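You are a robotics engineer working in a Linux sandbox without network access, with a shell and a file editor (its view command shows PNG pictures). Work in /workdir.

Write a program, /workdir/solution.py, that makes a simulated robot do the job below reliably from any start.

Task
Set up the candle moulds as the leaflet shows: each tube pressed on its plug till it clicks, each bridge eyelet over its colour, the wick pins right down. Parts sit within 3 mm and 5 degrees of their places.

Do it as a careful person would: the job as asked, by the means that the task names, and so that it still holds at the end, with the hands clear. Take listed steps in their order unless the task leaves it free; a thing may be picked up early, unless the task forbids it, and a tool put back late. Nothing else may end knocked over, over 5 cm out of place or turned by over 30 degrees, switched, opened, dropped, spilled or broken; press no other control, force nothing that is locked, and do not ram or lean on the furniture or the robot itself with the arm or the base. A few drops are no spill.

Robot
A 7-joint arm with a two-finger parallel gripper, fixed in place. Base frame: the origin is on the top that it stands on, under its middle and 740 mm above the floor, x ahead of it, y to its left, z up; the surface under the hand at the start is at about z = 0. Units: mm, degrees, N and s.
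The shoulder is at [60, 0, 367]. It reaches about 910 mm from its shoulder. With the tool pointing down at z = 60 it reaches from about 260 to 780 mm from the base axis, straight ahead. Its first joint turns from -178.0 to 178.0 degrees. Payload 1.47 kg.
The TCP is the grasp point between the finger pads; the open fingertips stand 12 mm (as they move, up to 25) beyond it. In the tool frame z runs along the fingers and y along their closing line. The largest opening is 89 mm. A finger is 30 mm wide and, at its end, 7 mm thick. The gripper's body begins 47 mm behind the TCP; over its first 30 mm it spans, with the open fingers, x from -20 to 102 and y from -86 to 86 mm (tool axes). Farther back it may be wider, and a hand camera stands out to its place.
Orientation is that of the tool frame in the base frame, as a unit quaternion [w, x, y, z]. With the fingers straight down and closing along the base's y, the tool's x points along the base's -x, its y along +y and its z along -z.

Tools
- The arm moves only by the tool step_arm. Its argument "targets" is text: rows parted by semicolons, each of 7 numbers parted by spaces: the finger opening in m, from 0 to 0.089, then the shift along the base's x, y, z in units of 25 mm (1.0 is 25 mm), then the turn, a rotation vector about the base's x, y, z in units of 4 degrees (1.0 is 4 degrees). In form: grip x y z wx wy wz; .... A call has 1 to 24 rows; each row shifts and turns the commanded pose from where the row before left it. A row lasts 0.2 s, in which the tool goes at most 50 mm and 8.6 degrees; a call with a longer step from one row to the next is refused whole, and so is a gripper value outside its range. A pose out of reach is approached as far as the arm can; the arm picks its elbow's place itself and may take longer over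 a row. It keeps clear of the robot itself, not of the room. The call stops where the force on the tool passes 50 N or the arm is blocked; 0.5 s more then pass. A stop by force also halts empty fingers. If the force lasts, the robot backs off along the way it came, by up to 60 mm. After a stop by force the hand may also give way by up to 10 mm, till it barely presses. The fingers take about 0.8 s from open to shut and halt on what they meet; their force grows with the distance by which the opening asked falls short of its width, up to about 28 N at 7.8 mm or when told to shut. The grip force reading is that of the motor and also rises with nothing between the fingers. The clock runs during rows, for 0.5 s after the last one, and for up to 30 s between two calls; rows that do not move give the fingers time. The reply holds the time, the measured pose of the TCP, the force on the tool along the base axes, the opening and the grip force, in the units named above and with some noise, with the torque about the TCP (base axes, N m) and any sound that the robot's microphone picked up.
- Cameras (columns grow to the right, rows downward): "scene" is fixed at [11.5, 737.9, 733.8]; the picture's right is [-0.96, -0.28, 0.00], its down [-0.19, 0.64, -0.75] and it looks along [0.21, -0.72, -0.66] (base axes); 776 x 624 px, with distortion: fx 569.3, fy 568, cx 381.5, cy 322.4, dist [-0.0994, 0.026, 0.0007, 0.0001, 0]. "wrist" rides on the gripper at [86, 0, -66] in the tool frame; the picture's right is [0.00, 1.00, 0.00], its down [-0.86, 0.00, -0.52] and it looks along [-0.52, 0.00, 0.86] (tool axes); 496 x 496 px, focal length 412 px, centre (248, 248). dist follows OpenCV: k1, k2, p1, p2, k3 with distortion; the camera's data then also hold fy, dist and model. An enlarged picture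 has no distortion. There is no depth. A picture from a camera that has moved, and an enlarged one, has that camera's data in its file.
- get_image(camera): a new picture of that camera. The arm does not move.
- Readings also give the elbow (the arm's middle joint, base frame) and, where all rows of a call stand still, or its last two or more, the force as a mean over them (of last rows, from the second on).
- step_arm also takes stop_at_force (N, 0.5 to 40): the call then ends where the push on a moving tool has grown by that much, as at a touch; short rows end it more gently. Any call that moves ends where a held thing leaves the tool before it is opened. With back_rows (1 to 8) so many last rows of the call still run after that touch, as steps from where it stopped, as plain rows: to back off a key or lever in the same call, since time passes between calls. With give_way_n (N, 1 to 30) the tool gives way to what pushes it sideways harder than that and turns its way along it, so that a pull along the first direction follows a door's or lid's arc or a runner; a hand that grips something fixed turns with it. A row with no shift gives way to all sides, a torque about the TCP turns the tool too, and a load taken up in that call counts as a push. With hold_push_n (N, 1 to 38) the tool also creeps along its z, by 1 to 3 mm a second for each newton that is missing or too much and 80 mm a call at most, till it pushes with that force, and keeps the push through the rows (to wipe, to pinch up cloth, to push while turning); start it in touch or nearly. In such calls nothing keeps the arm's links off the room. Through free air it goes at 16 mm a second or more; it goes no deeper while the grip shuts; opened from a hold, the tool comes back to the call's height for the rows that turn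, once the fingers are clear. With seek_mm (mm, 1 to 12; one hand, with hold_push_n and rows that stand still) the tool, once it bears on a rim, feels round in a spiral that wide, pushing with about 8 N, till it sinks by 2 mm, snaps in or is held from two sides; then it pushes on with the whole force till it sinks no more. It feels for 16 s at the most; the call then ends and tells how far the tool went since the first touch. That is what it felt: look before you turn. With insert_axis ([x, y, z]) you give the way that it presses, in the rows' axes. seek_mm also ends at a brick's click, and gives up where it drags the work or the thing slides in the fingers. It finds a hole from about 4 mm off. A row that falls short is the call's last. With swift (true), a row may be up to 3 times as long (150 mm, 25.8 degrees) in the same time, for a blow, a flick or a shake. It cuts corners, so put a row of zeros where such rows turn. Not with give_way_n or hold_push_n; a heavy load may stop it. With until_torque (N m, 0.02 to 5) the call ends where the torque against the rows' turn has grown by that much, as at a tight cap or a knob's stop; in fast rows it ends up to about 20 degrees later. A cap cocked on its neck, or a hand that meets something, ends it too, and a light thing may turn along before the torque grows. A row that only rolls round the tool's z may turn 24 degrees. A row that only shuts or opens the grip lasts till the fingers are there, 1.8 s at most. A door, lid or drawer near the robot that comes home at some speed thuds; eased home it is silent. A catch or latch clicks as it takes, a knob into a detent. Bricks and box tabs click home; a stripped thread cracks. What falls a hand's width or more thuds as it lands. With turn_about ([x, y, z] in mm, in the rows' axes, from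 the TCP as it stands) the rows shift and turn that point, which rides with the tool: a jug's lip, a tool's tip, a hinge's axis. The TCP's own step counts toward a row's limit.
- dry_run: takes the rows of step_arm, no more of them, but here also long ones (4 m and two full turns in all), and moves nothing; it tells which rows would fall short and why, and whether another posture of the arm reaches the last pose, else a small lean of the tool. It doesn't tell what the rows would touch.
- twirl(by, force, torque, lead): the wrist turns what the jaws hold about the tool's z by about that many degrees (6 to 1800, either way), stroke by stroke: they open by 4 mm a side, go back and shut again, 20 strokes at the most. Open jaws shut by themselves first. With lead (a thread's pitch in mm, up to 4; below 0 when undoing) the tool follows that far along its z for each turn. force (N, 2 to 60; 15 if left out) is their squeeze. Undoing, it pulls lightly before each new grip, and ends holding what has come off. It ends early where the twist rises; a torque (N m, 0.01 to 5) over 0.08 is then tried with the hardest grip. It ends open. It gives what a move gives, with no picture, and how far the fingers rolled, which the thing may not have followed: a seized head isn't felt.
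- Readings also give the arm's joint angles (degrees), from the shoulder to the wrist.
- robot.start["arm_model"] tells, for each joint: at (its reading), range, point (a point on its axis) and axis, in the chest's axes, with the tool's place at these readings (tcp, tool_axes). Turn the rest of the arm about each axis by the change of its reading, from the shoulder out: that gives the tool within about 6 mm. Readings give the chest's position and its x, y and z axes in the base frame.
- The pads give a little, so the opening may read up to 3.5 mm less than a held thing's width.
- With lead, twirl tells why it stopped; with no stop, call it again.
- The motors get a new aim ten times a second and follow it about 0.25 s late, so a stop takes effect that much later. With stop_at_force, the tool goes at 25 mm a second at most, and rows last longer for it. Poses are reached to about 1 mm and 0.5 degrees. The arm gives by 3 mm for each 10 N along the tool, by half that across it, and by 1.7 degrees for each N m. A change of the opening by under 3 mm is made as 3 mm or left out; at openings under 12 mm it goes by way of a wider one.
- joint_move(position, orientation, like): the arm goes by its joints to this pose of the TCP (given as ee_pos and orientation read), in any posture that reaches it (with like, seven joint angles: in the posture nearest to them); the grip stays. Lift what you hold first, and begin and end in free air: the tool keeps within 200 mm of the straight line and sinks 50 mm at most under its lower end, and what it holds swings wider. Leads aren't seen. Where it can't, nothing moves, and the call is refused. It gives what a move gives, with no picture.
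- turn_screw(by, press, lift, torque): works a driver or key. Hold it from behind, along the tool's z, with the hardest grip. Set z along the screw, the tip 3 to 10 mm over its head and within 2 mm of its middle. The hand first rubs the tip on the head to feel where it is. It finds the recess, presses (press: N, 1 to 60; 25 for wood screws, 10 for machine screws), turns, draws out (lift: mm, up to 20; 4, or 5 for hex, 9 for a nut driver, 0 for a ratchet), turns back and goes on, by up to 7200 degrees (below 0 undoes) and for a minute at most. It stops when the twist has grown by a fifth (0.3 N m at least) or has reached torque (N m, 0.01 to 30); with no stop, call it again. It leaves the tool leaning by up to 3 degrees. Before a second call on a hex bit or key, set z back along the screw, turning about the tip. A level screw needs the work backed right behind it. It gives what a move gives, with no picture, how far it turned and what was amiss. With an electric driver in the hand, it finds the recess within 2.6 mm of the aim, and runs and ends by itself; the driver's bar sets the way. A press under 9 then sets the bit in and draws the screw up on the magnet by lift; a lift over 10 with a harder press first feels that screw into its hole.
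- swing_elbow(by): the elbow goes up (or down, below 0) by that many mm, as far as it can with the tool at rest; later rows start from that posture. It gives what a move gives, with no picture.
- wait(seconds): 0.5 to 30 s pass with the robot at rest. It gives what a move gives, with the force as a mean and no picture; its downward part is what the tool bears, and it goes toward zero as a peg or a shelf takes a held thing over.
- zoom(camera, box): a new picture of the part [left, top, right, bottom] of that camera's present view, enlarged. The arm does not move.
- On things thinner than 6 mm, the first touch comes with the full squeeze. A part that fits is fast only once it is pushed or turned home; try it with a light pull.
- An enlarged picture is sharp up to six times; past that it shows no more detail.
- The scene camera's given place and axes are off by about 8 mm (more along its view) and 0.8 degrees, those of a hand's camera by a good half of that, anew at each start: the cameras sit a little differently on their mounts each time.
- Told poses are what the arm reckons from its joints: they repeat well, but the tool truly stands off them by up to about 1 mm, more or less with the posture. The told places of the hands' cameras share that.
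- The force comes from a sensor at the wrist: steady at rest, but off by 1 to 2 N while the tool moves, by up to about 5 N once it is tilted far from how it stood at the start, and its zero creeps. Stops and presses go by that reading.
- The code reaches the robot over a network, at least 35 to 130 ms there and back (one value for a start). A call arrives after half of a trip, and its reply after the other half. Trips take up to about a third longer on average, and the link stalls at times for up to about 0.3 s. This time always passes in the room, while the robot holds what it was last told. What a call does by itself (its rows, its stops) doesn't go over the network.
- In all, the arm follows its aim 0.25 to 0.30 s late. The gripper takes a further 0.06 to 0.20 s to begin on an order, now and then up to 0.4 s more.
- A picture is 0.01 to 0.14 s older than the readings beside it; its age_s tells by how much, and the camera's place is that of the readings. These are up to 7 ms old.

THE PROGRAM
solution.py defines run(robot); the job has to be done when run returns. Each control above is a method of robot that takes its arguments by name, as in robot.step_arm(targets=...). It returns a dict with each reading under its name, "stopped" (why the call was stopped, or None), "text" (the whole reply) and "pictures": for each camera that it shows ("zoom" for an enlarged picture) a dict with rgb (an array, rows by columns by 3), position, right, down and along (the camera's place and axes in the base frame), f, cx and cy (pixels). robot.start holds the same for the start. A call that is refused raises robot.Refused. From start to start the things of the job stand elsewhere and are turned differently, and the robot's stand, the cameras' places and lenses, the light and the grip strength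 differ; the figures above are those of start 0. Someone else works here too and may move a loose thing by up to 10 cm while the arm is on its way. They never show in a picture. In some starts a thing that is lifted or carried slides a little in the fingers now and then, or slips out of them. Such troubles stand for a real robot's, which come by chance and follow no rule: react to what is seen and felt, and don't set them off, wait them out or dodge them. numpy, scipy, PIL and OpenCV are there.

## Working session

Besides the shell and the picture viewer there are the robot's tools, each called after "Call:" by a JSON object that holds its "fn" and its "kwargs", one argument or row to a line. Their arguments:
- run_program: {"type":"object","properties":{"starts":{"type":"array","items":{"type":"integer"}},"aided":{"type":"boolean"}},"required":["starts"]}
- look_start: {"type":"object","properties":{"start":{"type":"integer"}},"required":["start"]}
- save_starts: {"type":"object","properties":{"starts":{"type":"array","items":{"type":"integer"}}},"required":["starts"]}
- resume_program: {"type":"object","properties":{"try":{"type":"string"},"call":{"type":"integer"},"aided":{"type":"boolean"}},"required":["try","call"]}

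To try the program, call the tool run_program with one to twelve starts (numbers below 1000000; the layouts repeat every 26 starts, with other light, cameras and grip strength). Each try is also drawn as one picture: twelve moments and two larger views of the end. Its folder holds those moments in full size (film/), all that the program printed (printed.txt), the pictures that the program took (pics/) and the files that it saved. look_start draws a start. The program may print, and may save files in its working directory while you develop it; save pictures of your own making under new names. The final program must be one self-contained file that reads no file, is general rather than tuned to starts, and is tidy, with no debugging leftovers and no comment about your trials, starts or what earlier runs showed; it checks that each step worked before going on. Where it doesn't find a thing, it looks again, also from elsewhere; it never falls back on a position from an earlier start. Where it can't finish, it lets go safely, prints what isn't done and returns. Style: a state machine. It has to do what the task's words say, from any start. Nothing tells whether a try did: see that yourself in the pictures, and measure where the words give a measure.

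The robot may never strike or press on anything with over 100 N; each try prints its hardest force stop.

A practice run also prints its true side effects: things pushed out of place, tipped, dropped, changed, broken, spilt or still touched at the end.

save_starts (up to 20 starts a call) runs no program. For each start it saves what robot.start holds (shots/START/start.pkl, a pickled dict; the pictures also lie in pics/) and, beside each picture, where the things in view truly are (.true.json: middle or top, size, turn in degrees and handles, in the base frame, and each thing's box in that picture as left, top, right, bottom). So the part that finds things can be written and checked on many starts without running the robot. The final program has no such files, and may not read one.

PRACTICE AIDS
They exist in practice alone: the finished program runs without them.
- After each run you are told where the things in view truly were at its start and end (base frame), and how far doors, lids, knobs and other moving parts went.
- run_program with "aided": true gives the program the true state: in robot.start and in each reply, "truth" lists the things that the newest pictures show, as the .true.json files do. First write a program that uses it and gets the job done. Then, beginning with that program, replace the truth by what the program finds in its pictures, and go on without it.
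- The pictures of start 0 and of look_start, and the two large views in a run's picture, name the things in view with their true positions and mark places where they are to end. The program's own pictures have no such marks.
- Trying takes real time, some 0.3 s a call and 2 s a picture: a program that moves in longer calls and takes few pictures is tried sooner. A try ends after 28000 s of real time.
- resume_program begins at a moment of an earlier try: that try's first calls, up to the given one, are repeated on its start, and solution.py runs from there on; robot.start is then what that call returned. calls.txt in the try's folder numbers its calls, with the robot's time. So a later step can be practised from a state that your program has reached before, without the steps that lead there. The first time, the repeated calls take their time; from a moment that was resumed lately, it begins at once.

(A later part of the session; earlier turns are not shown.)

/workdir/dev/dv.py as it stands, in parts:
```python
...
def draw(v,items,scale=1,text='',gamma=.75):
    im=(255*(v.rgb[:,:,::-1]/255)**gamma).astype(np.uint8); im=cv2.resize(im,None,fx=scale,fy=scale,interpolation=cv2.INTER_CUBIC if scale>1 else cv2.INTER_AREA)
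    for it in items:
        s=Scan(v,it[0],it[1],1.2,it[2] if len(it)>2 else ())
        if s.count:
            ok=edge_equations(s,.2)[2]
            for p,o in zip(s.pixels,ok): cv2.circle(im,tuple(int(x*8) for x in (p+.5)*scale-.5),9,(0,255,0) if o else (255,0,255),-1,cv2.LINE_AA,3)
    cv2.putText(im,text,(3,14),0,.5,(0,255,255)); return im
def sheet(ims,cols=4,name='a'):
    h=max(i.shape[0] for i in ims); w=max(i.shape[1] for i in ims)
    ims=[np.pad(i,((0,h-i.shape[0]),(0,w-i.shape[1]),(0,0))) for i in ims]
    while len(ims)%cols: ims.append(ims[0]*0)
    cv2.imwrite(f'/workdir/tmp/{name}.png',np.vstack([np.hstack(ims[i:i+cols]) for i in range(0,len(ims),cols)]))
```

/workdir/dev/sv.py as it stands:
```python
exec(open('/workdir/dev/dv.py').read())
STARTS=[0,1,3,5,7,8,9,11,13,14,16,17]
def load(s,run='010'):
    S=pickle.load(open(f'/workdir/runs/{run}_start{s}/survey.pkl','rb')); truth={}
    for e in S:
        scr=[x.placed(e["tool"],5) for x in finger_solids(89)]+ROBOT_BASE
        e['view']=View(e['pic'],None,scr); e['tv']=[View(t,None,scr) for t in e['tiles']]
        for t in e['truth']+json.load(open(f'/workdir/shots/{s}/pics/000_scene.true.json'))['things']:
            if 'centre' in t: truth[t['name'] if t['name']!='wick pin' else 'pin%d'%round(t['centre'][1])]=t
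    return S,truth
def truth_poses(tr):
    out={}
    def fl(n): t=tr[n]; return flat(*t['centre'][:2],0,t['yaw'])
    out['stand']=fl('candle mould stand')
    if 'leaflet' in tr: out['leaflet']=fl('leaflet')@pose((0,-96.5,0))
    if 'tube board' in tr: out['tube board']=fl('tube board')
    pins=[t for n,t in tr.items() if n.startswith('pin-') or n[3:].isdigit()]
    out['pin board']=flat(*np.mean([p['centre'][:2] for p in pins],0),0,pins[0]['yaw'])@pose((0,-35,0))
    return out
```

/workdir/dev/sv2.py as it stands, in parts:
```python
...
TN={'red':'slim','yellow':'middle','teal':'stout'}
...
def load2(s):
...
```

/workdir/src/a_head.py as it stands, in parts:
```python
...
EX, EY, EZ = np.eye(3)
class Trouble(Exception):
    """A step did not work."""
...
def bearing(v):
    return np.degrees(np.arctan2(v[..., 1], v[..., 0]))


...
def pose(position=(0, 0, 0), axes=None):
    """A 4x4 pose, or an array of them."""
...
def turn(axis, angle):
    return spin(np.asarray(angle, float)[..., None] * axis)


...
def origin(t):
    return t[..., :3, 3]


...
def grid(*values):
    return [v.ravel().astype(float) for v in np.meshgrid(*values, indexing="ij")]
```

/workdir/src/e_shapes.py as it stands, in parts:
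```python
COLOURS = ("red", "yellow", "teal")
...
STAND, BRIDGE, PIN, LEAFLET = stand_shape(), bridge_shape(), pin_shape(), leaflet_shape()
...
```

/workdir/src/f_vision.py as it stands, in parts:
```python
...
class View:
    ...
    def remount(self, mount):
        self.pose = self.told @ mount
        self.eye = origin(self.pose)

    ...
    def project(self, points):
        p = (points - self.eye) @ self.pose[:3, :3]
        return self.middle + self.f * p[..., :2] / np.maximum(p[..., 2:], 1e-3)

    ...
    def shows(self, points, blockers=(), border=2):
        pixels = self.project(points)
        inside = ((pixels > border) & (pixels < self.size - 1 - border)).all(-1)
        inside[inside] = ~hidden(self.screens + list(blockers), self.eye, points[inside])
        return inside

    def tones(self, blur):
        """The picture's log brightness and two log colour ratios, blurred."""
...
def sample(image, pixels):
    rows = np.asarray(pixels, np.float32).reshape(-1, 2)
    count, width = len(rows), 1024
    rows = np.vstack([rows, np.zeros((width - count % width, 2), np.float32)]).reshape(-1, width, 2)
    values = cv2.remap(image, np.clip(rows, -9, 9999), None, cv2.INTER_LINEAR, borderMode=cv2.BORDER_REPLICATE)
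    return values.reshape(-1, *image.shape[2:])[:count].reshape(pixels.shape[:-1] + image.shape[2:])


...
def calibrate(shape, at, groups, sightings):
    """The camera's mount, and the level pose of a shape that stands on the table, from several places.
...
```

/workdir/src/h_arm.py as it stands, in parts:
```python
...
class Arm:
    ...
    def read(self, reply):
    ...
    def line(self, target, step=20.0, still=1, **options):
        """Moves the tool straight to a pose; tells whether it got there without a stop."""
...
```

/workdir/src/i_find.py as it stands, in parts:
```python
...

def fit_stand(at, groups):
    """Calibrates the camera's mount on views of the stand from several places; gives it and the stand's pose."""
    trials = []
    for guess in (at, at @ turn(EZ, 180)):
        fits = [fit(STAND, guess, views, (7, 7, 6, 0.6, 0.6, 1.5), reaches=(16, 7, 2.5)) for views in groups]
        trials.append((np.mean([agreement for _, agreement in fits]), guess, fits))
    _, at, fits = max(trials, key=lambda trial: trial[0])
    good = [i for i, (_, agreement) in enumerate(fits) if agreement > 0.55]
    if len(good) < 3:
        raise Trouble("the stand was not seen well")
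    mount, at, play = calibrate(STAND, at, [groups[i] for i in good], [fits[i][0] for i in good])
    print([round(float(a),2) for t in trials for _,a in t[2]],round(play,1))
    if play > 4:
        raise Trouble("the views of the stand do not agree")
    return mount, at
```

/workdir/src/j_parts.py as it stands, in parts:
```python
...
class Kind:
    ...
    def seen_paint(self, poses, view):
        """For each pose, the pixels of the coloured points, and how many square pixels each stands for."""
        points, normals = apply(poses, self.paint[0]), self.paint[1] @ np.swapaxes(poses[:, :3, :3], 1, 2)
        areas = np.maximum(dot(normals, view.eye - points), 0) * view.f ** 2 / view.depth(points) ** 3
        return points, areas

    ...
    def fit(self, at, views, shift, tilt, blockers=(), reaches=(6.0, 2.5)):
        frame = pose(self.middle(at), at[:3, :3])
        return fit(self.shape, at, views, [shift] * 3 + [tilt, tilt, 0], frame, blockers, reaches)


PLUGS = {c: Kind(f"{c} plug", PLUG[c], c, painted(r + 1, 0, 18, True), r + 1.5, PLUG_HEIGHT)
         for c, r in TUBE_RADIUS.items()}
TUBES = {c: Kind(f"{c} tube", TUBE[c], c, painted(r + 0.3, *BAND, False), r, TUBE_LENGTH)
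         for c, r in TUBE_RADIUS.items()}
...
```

```bash
cd /workdir && cat src/j_parts.py src/k_world.py tmp/survey.py; cat dev/dv.py dev/sv2.py dev/rec.py dev/build.py
```

```text
# ---------------------------------------------------------------- finding the loose parts

def colour_mask(view, colour):
    light, red, blue = np.moveaxis(view.tones(0.8), -1, 0)
    if colour == "red":
        return (red + 0.8 * blue > 0.45) & (red > 0.55)
    if colour == "yellow":
        return (blue + 1.2 * red < -0.5) & (blue < -0.75)
    if colour == "teal":
        return (red < -0.35) & (blue > -0.35)
    return (light > 4.9) & (np.abs(blue + 0.15) < 0.09) & (np.abs(red - 0.08) < 0.07)


def blobs(view, colour, smallest, largest):
    """The patches of a colour whose size on the table lies in a range (square mm): mask and middle pixel."""
    mask = cv2.morphologyEx(colour_mask(view, colour).astype(np.uint8), cv2.MORPH_CLOSE, np.ones((3, 3)))
    count, labels, stats, middles = cv2.connectedComponentsWithStats(mask)
    for i in range(1, count):
        area = stats[i, cv2.CC_STAT_AREA] * (view.depth(view.at_height(middles[i], 30)) / view.f) ** 2
        if smallest < area < largest:
            yield labels == i, middles[i]


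def painted(radius, low, high, ends):
    """Points on a cylinder's coloured faces, and their outward normals times their areas."""
    angles, shares = grid(np.arange(0, 360, 10), np.linspace(0.1, 0.9, 5))
    spokes, share = heading(angles), shares[:, None]
    faces = [(radius * spokes + (low + share * (high - low)) * EZ, spokes * 2 * (high - low))]
    if ends:
        faces += [(radius * np.sqrt(share) * spokes + z * EZ, 0 * spokes + side * radius * EZ)
                  for z, side in ((low, -1), (high, 1))]
    points, normals = (np.vstack(values) for values in zip(*faces))
    return points, normals * np.pi * radius / len(spokes)


class Kind:
    """A kind of round part: its shape, colour, coloured faces, and its width and length."""

    def __init__(self, name, shape, colour, paint, radius, length):
        self.name, self.shape, self.colour, self.paint = name, shape, colour, paint
        self.radius, self.length = radius, length

    def middle(self, at):
        return apply(at, [0, 0, self.length / 2])

    def rests(self):
        """The ways in which it can rest on a floor at height zero."""
        centred = pose((0, 0, -self.length / 2))
        upright = [along(self.length / 2 * EZ, axis) @ centred for axis in (EZ, -EZ)]
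        step = 500 / self.length
        return np.array(upright + [along(self.radius * EZ, heading(yaw)) @ centred for yaw in np.arange(0, 360, step)])

    def seen_paint(self, poses, view):
        """For each pose, the pixels of the coloured points, and how many square pixels each stands for."""
        points, normals = apply(poses, self.paint[0]), self.paint[1] @ np.swapaxes(poses[:, :3, :3], 1, 2)
        areas = np.maximum(dot(normals, view.eye - points), 0) * view.f ** 2 / view.depth(points) ** 3
        return points, areas

    def colour_share(self, at, views, blockers=()):
        """How much of what should be coloured is."""
        right = total = 1e-6
        for view in views:
            points, areas = (value[0] for value in self.seen_paint(at[None], view))
            areas = areas * view.shows(points, blockers)
            right += areas @ sample(colour_mask(view, self.colour).astype(np.float32), view.project(points))
            total += areas.sum()
        return right / (total + 1e-3)

    def guesses(self, view, mask, middle, floor):
        """Resting poses whose coloured faces would cover a blob, with the overlap of the two."""
        poses = shifted(self.rests(), floor * EZ + view.at_height(middle, floor + 20) * [1, 1, 0])
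        for _ in range(2):
            points, areas = self.seen_paint(poses, view)
            centres = (points * areas[..., None]).sum(1) / areas.sum(1)[:, None].clip(1e-6)
            poses = shifted(poses, view.at_height(middle, centres[:, 2]) - centres)
        points, areas = self.seen_paint(poses, view)
        areas = areas * view.shows(points)
        both = dot(areas, sample(mask.astype(np.float32), view.project(points)))
        return poses, both / (areas.sum(1) + mask.sum() - both)

    def fit(self, at, views, shift, tilt, blockers=(), reaches=(6.0, 2.5)):
        frame = pose(self.middle(at), at[:3, :3])
        return fit(self.shape, at, views, [shift] * 3 + [tilt, tilt, 0], frame, blockers, reaches)


PLUGS = {c: Kind(f"{c} plug", PLUG[c], c, painted(r + 1, 0, 18, True), r + 1.5, PLUG_HEIGHT)
         for c, r in TUBE_RADIUS.items()}
TUBES = {c: Kind(f"{c} tube", TUBE[c], c, painted(r + 0.3, *BAND, False), r, TUBE_LENGTH)
         for c, r in TUBE_RADIUS.items()}
PINS = {c: Kind(f"pin for the {c} mould", PIN, "cream", painted(7.5, 94, 109, True), 5, PIN_LENGTH) for c in COLOURS}


def evidence(shape, at, views, blockers, tolerance):
    """The number of a shape's edge points that lie near a seen edge, less a price for each that should."""
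    total = 0.0
    for view in views:
        scan = Scan(view, shape, at, 4 * tolerance, blockers)
        if scan.count:
            total += (scan.support(tolerance * scan.per_mm / scan.step)[:, HALF_SCAN] - 0.35).sum()
    return total


def recognise(kind, view, mask, middle, floors, blockers):
    """The pose of a part that explains a blob, and the evidence for it; None where none does."""
    poses, overlaps = (np.concatenate(v) for v in zip(*(kind.guesses(view, mask, middle, z) for z in floors)))
    poses = poses[overlaps > max(0.3, 0.65 * overlaps.max())]
    poses = sorted(poses, key=lambda at: -evidence(kind.shape, at, [view], blockers, 1.5))
    tried, found = [], []
    for at in poses:
        if len(tried) < 4 and all(angle_between(z_axis(at), z_axis(t)) > 25 or t[2, 3] != at[2, 3] for t in tried):
            tried.append(at)
            at, agreement = kind.fit(at, [view], 3.5, 12 if kind.length < 50 else 5, blockers)
            if agreement > 0.45 and kind.colour_share(at, [view], blockers) > 0.5:
                found.append((at, evidence(kind.shape, at, [view], blockers, 0.4), agreement))
    return max(found, key=lambda entry: entry[1], default=None)


# ---------------------------------------------------------------- what is known of the table

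class World:
    """Where the things are, by name, as last seen."""

    def __init__(self):
        self.shapes, self.poses = {}, {}
        self.clutter = [box((-1500, 1500), (-1500, 1500), (0, 300))]
        self.bare_spots = np.zeros((0, 3))

    def put(self, name, shape, at):
        self.shapes[name], self.poses[name] = shape, at

    def forget(self, name):
        self.poses.pop(name, None)

    def solids(self, without=()):
        return [solid.placed(at) for name, at in self.poses.items() if name not in without
                for solid in self.shapes[name].solids]

    def obstacles(self, without=()):
        """The things' solids, with room round the leaflet, and the clutter."""
        leaflet = [solid.placed(self.poses["leaflet"], 8) for solid in LEAFLET.solids] if "leaflet" in self.poses else []
        return self.solids((*without, "leaflet")) + leaflet + self.clutter

    def wall(self):
        """Bounds the hand's way past the end of the work, where nothing has been looked at."""
        board = self.poses["pin board"]
        side = np.sign(dot(origin(board) - origin(self.poses["stand"]), board[:3, 0]))
        return box((side * 300, side * 900), (-900, 900), (0, 1500)).placed(board)


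def camera_poses(eyes, target, rolls):
    """Tool poses that point the camera from each eye at the target, rolled about its line of sight."""
    ahead = unit(target - eyes)
    right = unit(np.cross(ahead, EX))
    cameras = pose(eyes, np.stack([right, np.cross(ahead, right), ahead], -1))
    return (cameras[:, None] @ turn(EZ, rolls) @ inverse(CAMERA_IN_TOOL)).reshape(-1, 4, 4)


def choose_viewpoint(space, joints_now, eyes, points, blockers, eye_costs=0.0):
    """The posture that shows most of the points from one of the eyes."""
    rolls = np.arange(0, 360, 20.0)
    tools = camera_poses(eyes, points.mean(0), rolls)
    unseen = hidden(ROBOT_BASE + blockers, eyes[:, None], points)
    local = apply(inverse(tools @ CAMERA_IN_TOOL), points)
    slopes = local[..., :2] / local[..., 2:]
    unseen = (np.repeat(unseen, len(rolls), 0) | (np.abs(slopes).max(-1) > 0.57)
              | ((slopes[..., 1] > 0.18) & (np.abs(slopes[..., 0]) > 0.3)))
    joints, costs = space.rate(tools)
    costs += 25 * unseen.mean(1) + np.repeat(eye_costs + np.zeros(len(eyes)), len(rolls))
    costs += crowding(space.hand_gaps(tools) / 3) + np.nan_to_num(norm(joints - joints_now)) / 150
    if not np.isfinite(costs.min()):
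        raise Trouble("there is no place to look from")
    return joints[costs.argmin()]
class J0:
    def __init__(self, robot):
        self.arm, self.world = Arm(robot), World()
    def space(self):
        return Space(self.world.obstacles(), self.arm.grip)
    def go(self, joints):
        self.arm.travel(self.space().route(self.arm.joints, joints))
    def tour(self, points, distance, count):
        target, used = points.mean(0), []
        lean, azimuth, far = grid((15, 27, 38), np.arange(0, 360, 20), (1.0, 1.3))
        directions = heading(azimuth) * np.sin(np.radians(lean))[:, None] + np.cos(np.radians(lean))[:, None] * EZ
        eyes = target + distance * far[:, None] * directions
        for _ in range(count):
            costs = (38 - lean) / 8 + (far - 1) * 8 + sum(np.maximum(0, 50 - angle_between(directions, d)) / 4 for d in used)
            self.go(choose_viewpoint(self.space(), self.arm.joints, eyes, points, self.world.solids([n for n in self.world.poses if n!='leaflet']), costs))
            view = self.arm.look()
            used.append(view.eye - target)
            yield view

def run(robot):
    robot=Recorder(robot); out={}
    try:
        j=J0(robot); arm=j.arm; W=j.world
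        arm.shift((0,0,420-arm.tool[2,3]),step=40)
        az=[-85,-42,0,42,85]
        if arm.joints[0]>0: az=az[::-1]
        views=[]
        for a in az:
            target=SHOULDER*[1,1,0]+430*heading(a)
            eyes=SHOULDER*[1,1,0]+np.array([[440],[500]])*heading(0.27*a)+620*EZ
            x,y=grid(np.linspace(-220,220,5),np.linspace(-220,220,5))
            j.go(choose_viewpoint(j.space(),arm.joints,eyes,target+apply(turn(EZ,a),np.c_[x,y,0*x]),[]))
            views.append(arm.look())
        out['survey']=views
        F=find_furniture(views)
        for n,sh in (('stand',STAND),('tube board',TUBE_BOARD),('pin board',PIN_BOARD),('leaflet',LEAFLET)):
            W.put(n,sh,F[sh][0])
        print([round(float(F[sh][1]),2) for sh in F])
        W.clutter=find_clutter(views)+[W.wall(),box((-1500,1500),(-1500,1500),(0,125))]
        out['F']=dict(W.poses); out['clutter']=[(c.frame,c.half) for c in W.clutter]
        def rect(n,hx,hy,z):
            x,y=grid(np.linspace(-hx,hx,5),np.linspace(-hy,hy,5)); return apply(W.poses[n],np.c_[x,y,0*x+z])
        for n,P,d,c in (('stand',rect('stand',125,35,40),310,3),('tube board',rect('tube board',105,125,25),360,3),('pin board',rect('pin board',125,45,40),340,2)):
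            out[n]=[]
            for v in j.tour(P,d,c):
                out[n].append([v]+[arm.view(robot.zoom(camera='wrist',box=[i,k,i+260,k+260]),'zoom') for i in (0,236) for k in (0,236)])
    except Trouble as e: print(e)
    def dump(v): return dict(rgb=v.rgb.astype(np.uint8),told=v.told,f=v.f,middle=v.middle,screens=[(s.frame,s.half,s.is_round) for s in v.screens])
    def deep(x): return dump(x) if isinstance(x,View) else [deep(y) for y in x] if isinstance(x,list) else x
    out={k:deep(v) for k,v in out.items()}
    out['truth']=[t for n,kw,r in robot.log for t in r.get('truth',[])]
    _pickle.dump(out,open('survey.pkl','wb'))
import pickle,json,sys,os,glob,time
for _n in sorted(glob.glob('/workdir/src/*.py')): exec(compile(open(_n).read(),_n,'exec'))
np.set_printoptions(precision=2,suppress=True,linewidth=170)
def Tof(r):
    q=r['orientation']; return pose(r['ee_pos'],Rotation.from_quat([*q[1:],q[0]]).as_matrix())
def logviews(run):
    out={}
    for i,(tag,r,last) in enumerate(pickle.load(open(glob.glob(f'/workdir/runs/{run}*')[0]+'/log.pkl','rb'))):
        if r.get('pictures'):
            T=Tof(last); v=View(list(r['pictures'].values())[0],screens=[s.placed(T) for s in finger_solids(last['opening'])]); v.tag=tag; v.tool=T; v.opening=last['opening']; out[i]=v
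    return out
def draw(v,items,scale=1,text='',gamma=.75):
    im=(255*(v.rgb[:,:,::-1]/255)**gamma).astype(np.uint8); im=cv2.resize(im,None,fx=scale,fy=scale,interpolation=cv2.INTER_CUBIC if scale>1 else cv2.INTER_AREA)
    for it in items:
        s=Scan(v,it[0],it[1],1.2,it[2] if len(it)>2 else ())
        if s.count:
            ok=edge_equations(s,.2)[2]
            for p,o in zip(s.pixels,ok): cv2.circle(im,tuple(int(x*8) for x in (p+.5)*scale-.5),9,(0,255,0) if o else (255,0,255),-1,cv2.LINE_AA,3)
    cv2.putText(im,text,(3,14),0,.5,(0,255,255)); return im
def sheet(ims,cols=4,name='a'):
    h=max(i.shape[0] for i in ims); w=max(i.shape[1] for i in ims)
    ims=[np.pad(i,((0,h-i.shape[0]),(0,w-i.shape[1]),(0,0))) for i in ims]
    while len(ims)%cols: ims.append(ims[0]*0)
    cv2.imwrite(f'/workdir/tmp/{name}.png',np.vstack([np.hstack(ims[i:i+cols]) for i in range(0,len(ims),cols)]))
exec(open('/workdir/dev/dv.py').read())
TN={'red':'slim','yellow':'middle','teal':'stout'}
def mk(d):
    if isinstance(d,list): return [mk(x) for x in d]
    T=d['told']; v=View(dict(rgb=d['rgb'],position=T[:3,3],right=T[:3,0],down=T[:3,1],along=T[:3,2],f=d['f'],cx=d['middle'][0]+.5,cy=d['middle'][1]+.5),None,[Solid(*s) for s in d['screens']]); return v
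def load2(s):
    D=pickle.load(open(sorted(glob.glob(f'/workdir/runs/01[12]_start{s}/survey.pkl'))[-1],'rb'))
    for k in ('survey','stand','tube board','pin board'):
        if k in D: D[k]=mk(D[k])
    tr={}
    for t in D['truth']:
        if 'centre' in t: tr[t['name'] if t['name']!='wick pin' else 'pin%d'%round(t['centre'][1])]=t
    return D,tr
import pickle as _pickle
class Recorder:
    """dev only: logs every call"""
    def __init__(s, robot):
        s._r=robot; s.start=robot.start; s.Refused=robot.Refused; s.log=[('start',{},robot.start)]
    def __getattr__(s,name):
        def f(**kw):
            try: r=getattr(s._r,name)(**kw)
            except s.Refused as e:
                s.log.append((name,kw,{'refused':str(e)})); raise
            s.log.append((name,kw,r)); return r
        return f
    def save(s): _pickle.dump(s.log,open('log.pkl','wb'))
import glob,sys
src=''.join(open(n).read() for n in sorted(glob.glob('/workdir/src/*.py')))
for extra in sys.argv[1:]: src+='\n\n'+open(extra).read()
compile(src,'solution.py','exec')
open('/workdir/solution.py','w').write(src); print(len(src.splitlines()),'lines')
```

View /workdir/start0/pics/000_scene.png

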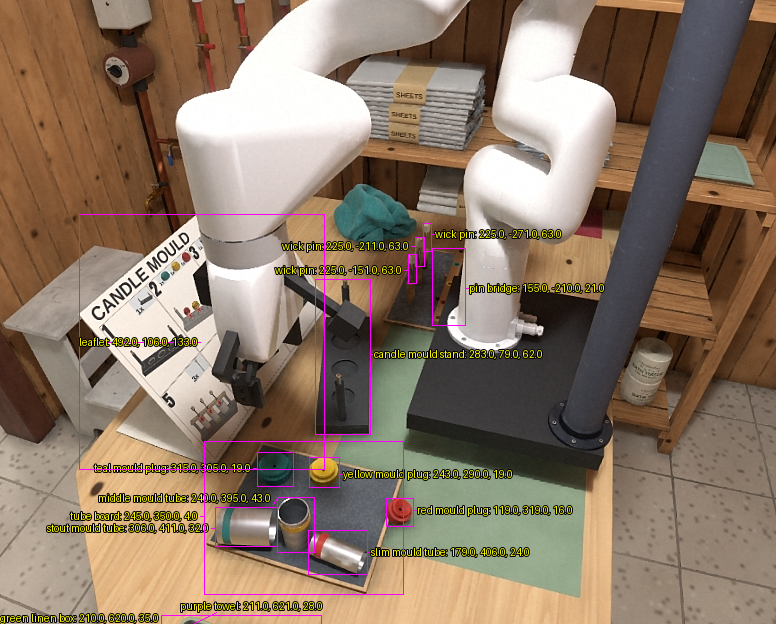

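```bash
cd /workdir && cat tmp/t3.py; echo ------; cat tmp/t4.py; ls runs; python -c "
import json;d=json.load(open('shots/0/pics/000_scene.true.json')) if __import__('os').path.exists('shots/0/pics/000_scene.true.json') else None
print(d)" | cut -c1-3000; ls shots/0 shots/0/pics
```

```text
exec(open('/workdir/dev/sv.py').read())
TN={'red':'slim','yellow':'middle','teal':'stout'}
ims=[]
def crop(e,P,size):
    "emulated zoom from the tiles"
    v=e['view']; big=np.zeros((1488,1488,3),np.float32)
    if 'big' not in e:
        yy,xx=np.indices((1488,1488)); px=(np.dstack([xx,yy])+.5)/3-.5; pts=v.eye+v.rays(px)*100
        for t in e['tv']:
            u=t.project(pts); ok=((u>=-.5)&(u<=495.5)).all(-1); big[ok]=sample(t.rgb,u[ok])
        e['big']=big
    c=(v.project(P)+.5)*3; h=int(size*v.f/v.depth(P)*1.5); l,t=np.clip(c-h,0,1488-2*h).astype(int)
    p=dict(e['pic']); p.update(rgb=e['big'][t:t+2*h,l:l+2*h],f=v.f*3,cx=p['cx']*3-l,cy=p['cy']*3-t)
    return View(p,None,v.screens)
if __name__=='__main__':
  for s in map(int,sys.argv[1:]):
    S,tr=load(s); t0=time.time(); o='%2d'%s
    for c in COLOURS:
        for kind,name in ((PLUGS[c],c+' mould plug'),(TUBES[c],TN[c]+' mould tube')):
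            t=tr[name]; P=np.array(t['centre'])
            es=sorted([e for e in S if e['view'].shows(P[None],border=30)[0]],key=lambda e:abs(angle_between(e['view'].eye-P,EZ)-25))
            v=crop(es[0],P,150); R=[]
            for m,mid in blobs(v,c,25,5000):
                r=recognise(kind,v,m,mid,[4],[])
                if r: R.append(r)
            R.sort(key=lambda r:-r[1])
            o+=' |'+' & '.join('%4.1f %3.0f/%2d e%3.0f a%.2f'%(norm(kind.middle(r[0])-P),angle_between(z_axis(r[0]),EZ),t['tilt'],r[1],r[2]) for r in R)
            if not R or norm(kind.middle(R[0][0])-P)>18 or abs(angle_between(z_axis(R[0][0]),EZ)-t['tilt'])>8:
                im=draw(v,[(kind.shape,r[0]) for r in R],1,f'{s} {name}'); im[colour_mask(v,c)&(np.indices(v.rgb.shape[:2]).sum(0)%4==0)]=(255,0,0); ims.append(im)
    print(o,round(time.time()-t0))
  if ims: sheet(ims,4,'a'+sys.argv[1])
------
exec(open('/workdir/dev/sv2.py').read())
for s in map(int,sys.argv[1:]):
    D,tr=load2(s); F=D['F']; t=time.time()
    print('%2d'%s,end=' ')
    try: M,S=fit_stand(F['stand'],[g[1:] for g in D['stand']])
    except Trouble as e: print(e); continue
    np.save(f'tmp/cal{s}.npy',[M,S])
    T=tr['candle mould stand']
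    print('    ',origin(M),rotation_between(np.eye(4),M),'err',origin(S)[:2]-T['centre'][:2],round(wrap(bearing(S[:3,0])-T['yaw']),1),round(time.time()-t),flush=True)
002_start1
004_start4
005_start4
006_start4
007_start4
009_start11
010_start0
010_start1
010_start11
010_start13
010_start14
010_start16
010_start17
010_start3
010_start5
010_start7
010_start8
010_start9
011_start25
012_start0
012_start10
012_start12
012_start13
012_start14
012_start16
012_start2
012_start21
012_start23
012_start3
012_start5
{'time_s': 0.0, 'things': [{'name': 'candle mould stand', 'centre': [283.0, 79.0, 62.0], 'size': [264.0, 84.0, 124.0], 'yaw': -73.0, 'tilt': 0, 'foot_top_z': [0.0, 124.0], 'box': [315, 279, 370, 434]}, {'name': 'red mould plug', 'centre': [119.0, 319.0, 16.0], 'size': [35.0, 35.0, 22.0], 'yaw': -142.0, 'tilt': 19, 'foot_top_z': [-3.0, 34.0], 'box': [386, 498, 413, 526]}, {'name': 'wick pin', 'centre': [225.0, -151.0, 63.0], 'size': [15.0, 15.0, 110.0], 'yaw': -90.0, 'tilt': 1, 'foot_top_z': [8.0, 118.0], 'box': [408, 254, 416, 283]}, {'name': 'yellow mould plug', 'centre': [243.0, 290.0, 19.0], 'size': [43.0, 43.0, 22.0], 'yaw': 171.0, 'tilt': 0, 'foot_top_z': [8.0, 30.0], 'box': [309, 457, 339, 487]}, {'name': 'wick pin', 'centre': [225.0, -211.0, 63.0], 'size': [15.0, 15.0, 110.0], 'yaw': -90.0, 'tilt': 1, 'foot_top_z': [8.0, 118.0], 'box': [415, 237, 424, 266]}, {'name': 'teal mould plug', 'centre': [315.0, 305.0, 19.0], 'size': [51.0, 51.0, 22.0], 'yaw': -90.0, 'tilt': 0, 'foot_top_z': [8.0, 30.0], 'box': [257, 452, 293, 486]}, {'name': 'wick pin', 'centre': [225.0, -271.0, 63.0], 'size': [15.0, 15.0, 110.0], 'yaw': -90.0, 'tilt': 1, 'foot_top_z': [8.0, 118.0], 'box': [423, 223, 431, 251]}, {'name': 'pin bridge', 'centre': [155.0, -210.0, 21.0], 'size': [260.0, 20.0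, 10.0], 'yaw': -90.0, 'tilt': 0, 'foot_top_z': [16.0, 26.0], 'box': [432, 248, 465, 325]}, {'name': 'slim mould tube', 'centre': [179.0, 406.0, 24.0], 'size': [32.0, 32.0, 70.0], 'yaw': -96.0, 'tilt': 90, 'foot_top_z': [8.0, 40.0], 'box': [308, 530, 367, 574]}, {'name': 'middle mould tube', 'centre': [240.0, 395.0, 43.0], 'size': [40.0, 40.0, 70.0], 'yaw': -90.0, 'tilt': 0, 'foot_top_z': [8.0, 78.0], 'box': [277, 497, 314, 552]}, {'name': 'stout mould tube', 'centre': [306.0, 411.0, 32.0], 'size': [48.0, 48.0, 70.0], 'yaw': -66.0, 'tilt': 90, 'foot_top_z': [8.0, 56.0], 'box': [215, 507, 277, 546]}, {'name': 'tube board', 'centre': [245.0, 350.0, 4.0], 'size': [180.0, 230.0, 8.0], 'yaw': -90.0, 'tilt': 0, 'foot_top_z': [0.0, 8.0], 'box': [204, 441, 403, 594]}, {'name': 'purple towel', 'centre': [211.0, 621.0, 28.0], 'corners': [[118.0, 682.0, 24.0], [120.0, 558.0, 13.0], [302.0, 558.0, 25.0], [295.0, 682.0, 36.0]], 'top_z': 71.0, 'own_corners': [[150.0, 677.0, 55.0], [118.0, 568.0, 33.0], [268.0, 558.0, 38.0], [302.0, 674.0, 8.0]], 'lies_open': 0.18, 'box': [180, 630, 253, 660]}, {'name': 'green linen box', 'centre': [210.0, 620.0, 35.0], 'size': [140.0, 200.0, 70.0], 'yaw': -90.0, 'tilt': 0, 'foot_top_z': [0.0, 70.0], 'box': [161, 615, 321, 661]}, {'name': 'leaflet', 'centre': [492.0, 106.0, 133.0], 'size': [420.0, 193.0, 265.0], 'yaw': -94.0, 'tilt': 0, 'foot_top_z': [0.0, 265.0], 'box': [79, 214, 324, 469]}]}
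shots/0:
pics
start.pkl

shots/0/pics:
000_scene.json
000_scene.png
000_scene.true.json
000_wrist.json
000_wrist.png
000_wrist.true.json
```

```bash
cd /workdir && cat > tmp/t5.py <<'E'
exec(open('/workdir/dev/sv2.py').read())
D,tr=load2(2); F=D['F']; T=tr['candle mould stand']; print(T, origin(F['stand']), bearing(F['stand'][:3,0]))
ims=[]
for g in D['stand']:
    for guess in (F['stand'],F['stand']@turn(EZ,180)):
        at,a=fit(STAND,guess,g[1:],(7,7,6,.6,.6,1.5),reaches=(16,7,2.5)); print(a,origin(at),bearing(at[:3,0]))
        ims.append(draw(g[0],[(STAND,at)],1,'%.2f'%a))
sheet(ims[::2]+ims[1::2],3)
E
python tmp/t5.py
```

```text
{'name': 'candle mould stand', 'centre': [268.0, 87.0, 62.0], 'size': [264.0, 84.0, 124.0], 'yaw': -109.0, 'tilt': 0, 'foot_top_z': [0.0, 124.0]} [267.  78.   0.] -112.49999999999999
0.9554140127388535 [274.85  81.32  -2.71] -109.15996201931097
0.6322378716744914 [274.7   81.42  -2.99] 70.86942641139504
0.3080895008605852 [261.97  75.85  -0.91] -109.39690040275349
0.35343383584589616 [265.18  81.95  -2.41] 70.78028406311346
0.875 [259.38  87.45   1.47] -109.33978700559194
0.5768072289156626 [259.24  87.54   1.23] 70.66034261428084
```

View /workdir/tmp/a.png

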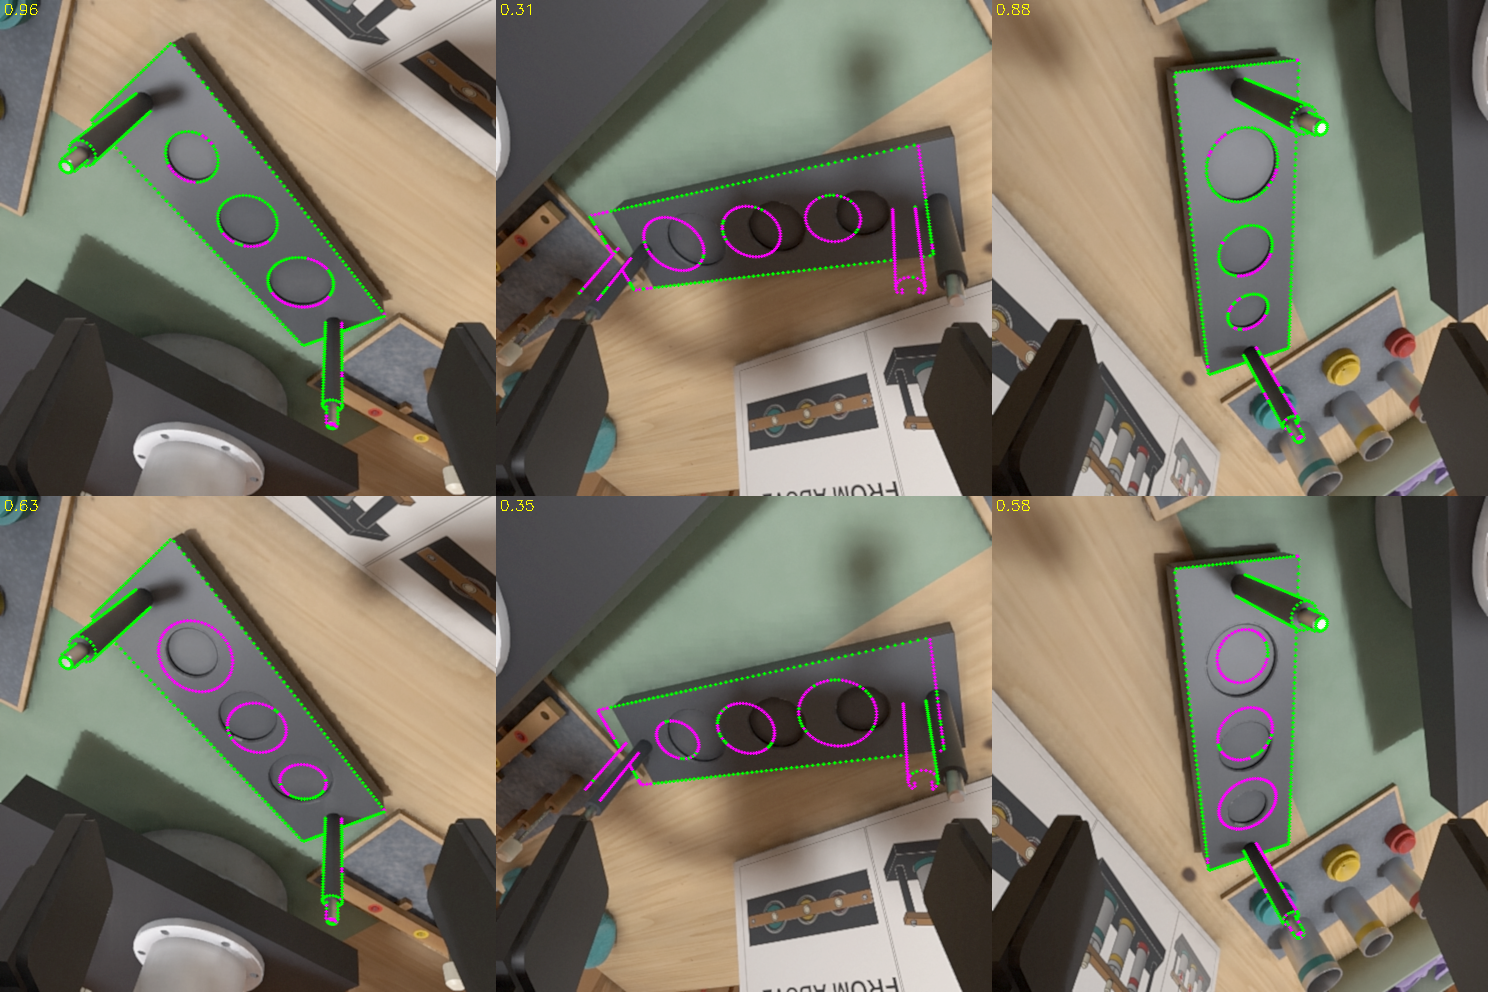

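```bash
cd /workdir && python - <<'E'
s=open('src/i_find.py').read()
i=s.index('def fit_stand')
s=s[:i]+'''def fit_stand(at, groups):
    """Calibrates the camera's mount on views of the stand from several places; gives it and the stand's pose."""
    def fit_all(guess):
        return [fit(STAND, guess, views, (8, 8, 6, 0.6, 0.6, 1.5), reaches=(18, 8, 2.5)) for views in groups]

    trials = [(guess, fit_all(guess)) for guess in (at, at @ turn(EZ, 180))]
    at, fits = max(trials, key=lambda trial: max(agreement for _, agreement in trial[1]))
    for _ in range(3):
        good = [i for i, (_, agreement) in enumerate(fits) if agreement > 0.68]
        if not good:
            break
        mount, at, play = calibrate(STAND, at, [groups[i] for i in good], [fits[i][0] for i in good])
        if len(good) >= 3 and play < 4:
            return mount, at
        for view in itertools.chain(*groups):
            view.remount(mount)
        fits = fit_all(at)
    raise Trouble("the stand was not seen well")
'''
open('src/i_find.py','w').write(s)
E
python tmp/t4.py 2 0 16 5
cat > tmp/t6.py <<'E'
exec(open('/workdir/dev/sv2.py').read())
ims=[]
for s in map(int,sys.argv[1:]):
    D,tr=load2(s)
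    for g in D['tube board']:
        v=g[0]; im=draw(v,[],1,str(s)); ims.append(im)
sheet(ims,3)
E
python tmp/t6.py 2 14 23
```

```text
 2      [-5.2   3.47  0.39] [ 0.05 -0.5  -0.27] err [-0.02  0.04] -0.3 1
 0      [ 5.6  -1.93 -9.33] [ 0.15 -0.33  0.03] err [0.17 0.55] 0.4 1
16      [ 3.4   1.63 -3.85] [-0.08 -0.3   0.63] err [ 0.55 -0.14] -1.4 1
 5      [ 2.46 -4.65  1.25] [ 0.36  0.05 -0.45] err [-0.08 -0.18] -0.1 1
```

View /workdir/tmp/a.png

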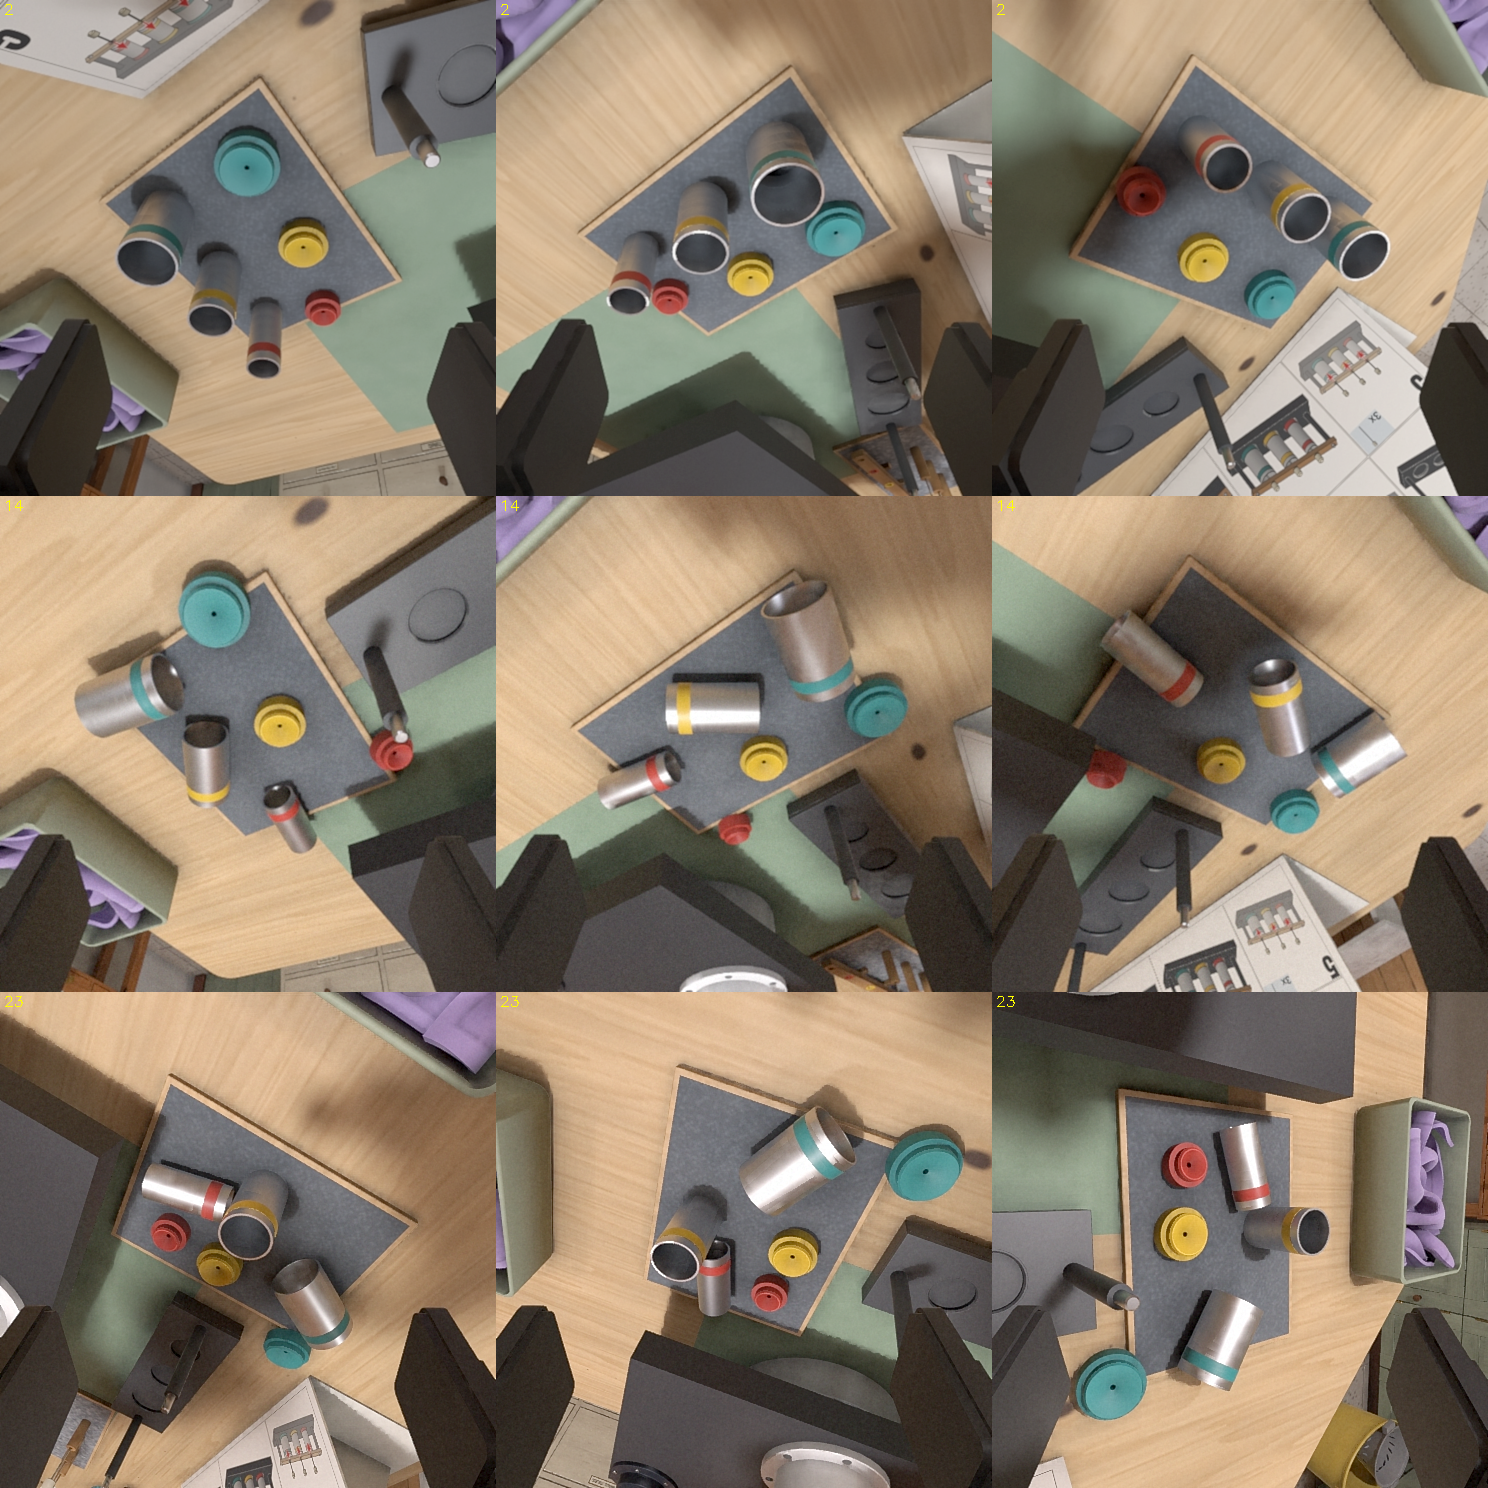

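```bash
cd /workdir && cat > tmp/t6.py <<'E'
exec(open('/workdir/dev/sv2.py').read())
# tones at true paint points for upright tubes and plugs, and of the background
import matplotlib; matplotlib.use('Agg'); import matplotlib.pyplot as plt
fig,ax=plt.subplots(1,1,figsize=(12,10))
for s in (0,2,3,5,10,12,13,14,16,21,23,25):
    D,tr=load2(s); M,S=np.load(f'tmp/cal{s}.npy')
    for g in D['tube board']:
        v=g[0]; v.remount(M); T=v.tones(0.8)
        px=np.random.randint(0,496,(300,2)); t=T[px[:,1],px[:,0]]; ax.plot(t[:,1],t[:,2],'.',c='k',ms=1.5)
        for c in COLOURS:
            for kind,name,mk_ in ((PLUGS[c],c+' mould plug','.'),(TUBES[c],TN[c]+' mould tube','x')):
                t=tr.get(name)
                if not t or t['tilt']>1: continue
                at=pose(np.array(t['centre'])-[0,0,kind.length/2])
                P,A=(x[0] for x in kind.seen_paint(at[None],v)); ok=(A>0.5*A.max())&v.shows(P)&(np.abs(P[:,2]-at[2,3]-57)<2.5 if mk_=='x' else True)
                u=sample(T,v.project(P[ok][::3]))
                if len(u): ax.plot(u[:,1],u[:,2],mk_,c={'red':'r','yellow':'y','teal':'c'}[c],ms=3)
ax.grid(); plt.savefig('tmp/a.png',dpi=80)
E
python tmp/t6.py
```

```text
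Traceback (most recent call last):
  File "/workdir/tmp/t6.py", line 3, in <module>
    import matplotlib; matplotlib.use('Agg'); import matplotlib.pyplot as plt
    ^^^^^^^^^^^^^^^^^
ModuleNotFoundError: No module named 'matplotlib'
```

```bash
cd /workdir && python - <<'E'
s=open('tmp/t6.py').read()
s=s.replace("import matplotlib; matplotlib.use('Agg'); import matplotlib.pyplot as plt\nfig,ax=plt.subplots(1,1,figsize=(12,10))","""im=np.full((750,750,3),255,np.uint8)
def xy(a,b): return (int((a+1.3)*250),int((0.7-b)*250))
for k in np.arange(-2.5,2,.5):
    cv2.line(im,xy(k,-3),xy(k,1),(200,200,200)); cv2.line(im,xy(-2,k),xy(2,k),(200,200,200)); cv2.putText(im,str(k),xy(k,.6),0,.4,0); cv2.putText(im,str(k),xy(-1.3,k),0,.4,0)
class ax:
    def plot(a,b,m,c,ms):
        for p,q in zip(a,b): cv2.circle(im,xy(p,q),1,{'k.':(0,0,0),'r.':(160,160,255),'rx':(0,0,255),'y.':(120,230,230),'yx':(0,140,200),'c.':(230,230,150),'cx':(255,100,0)}[c+m],-1 )""").replace("ax.grid(); plt.savefig('tmp/a.png',dpi=80)","cv2.imwrite('tmp/a.png',im)")
open('tmp/t6.py','w').write(s)
E
python tmp/t6.py
```

```text
(no output)
```

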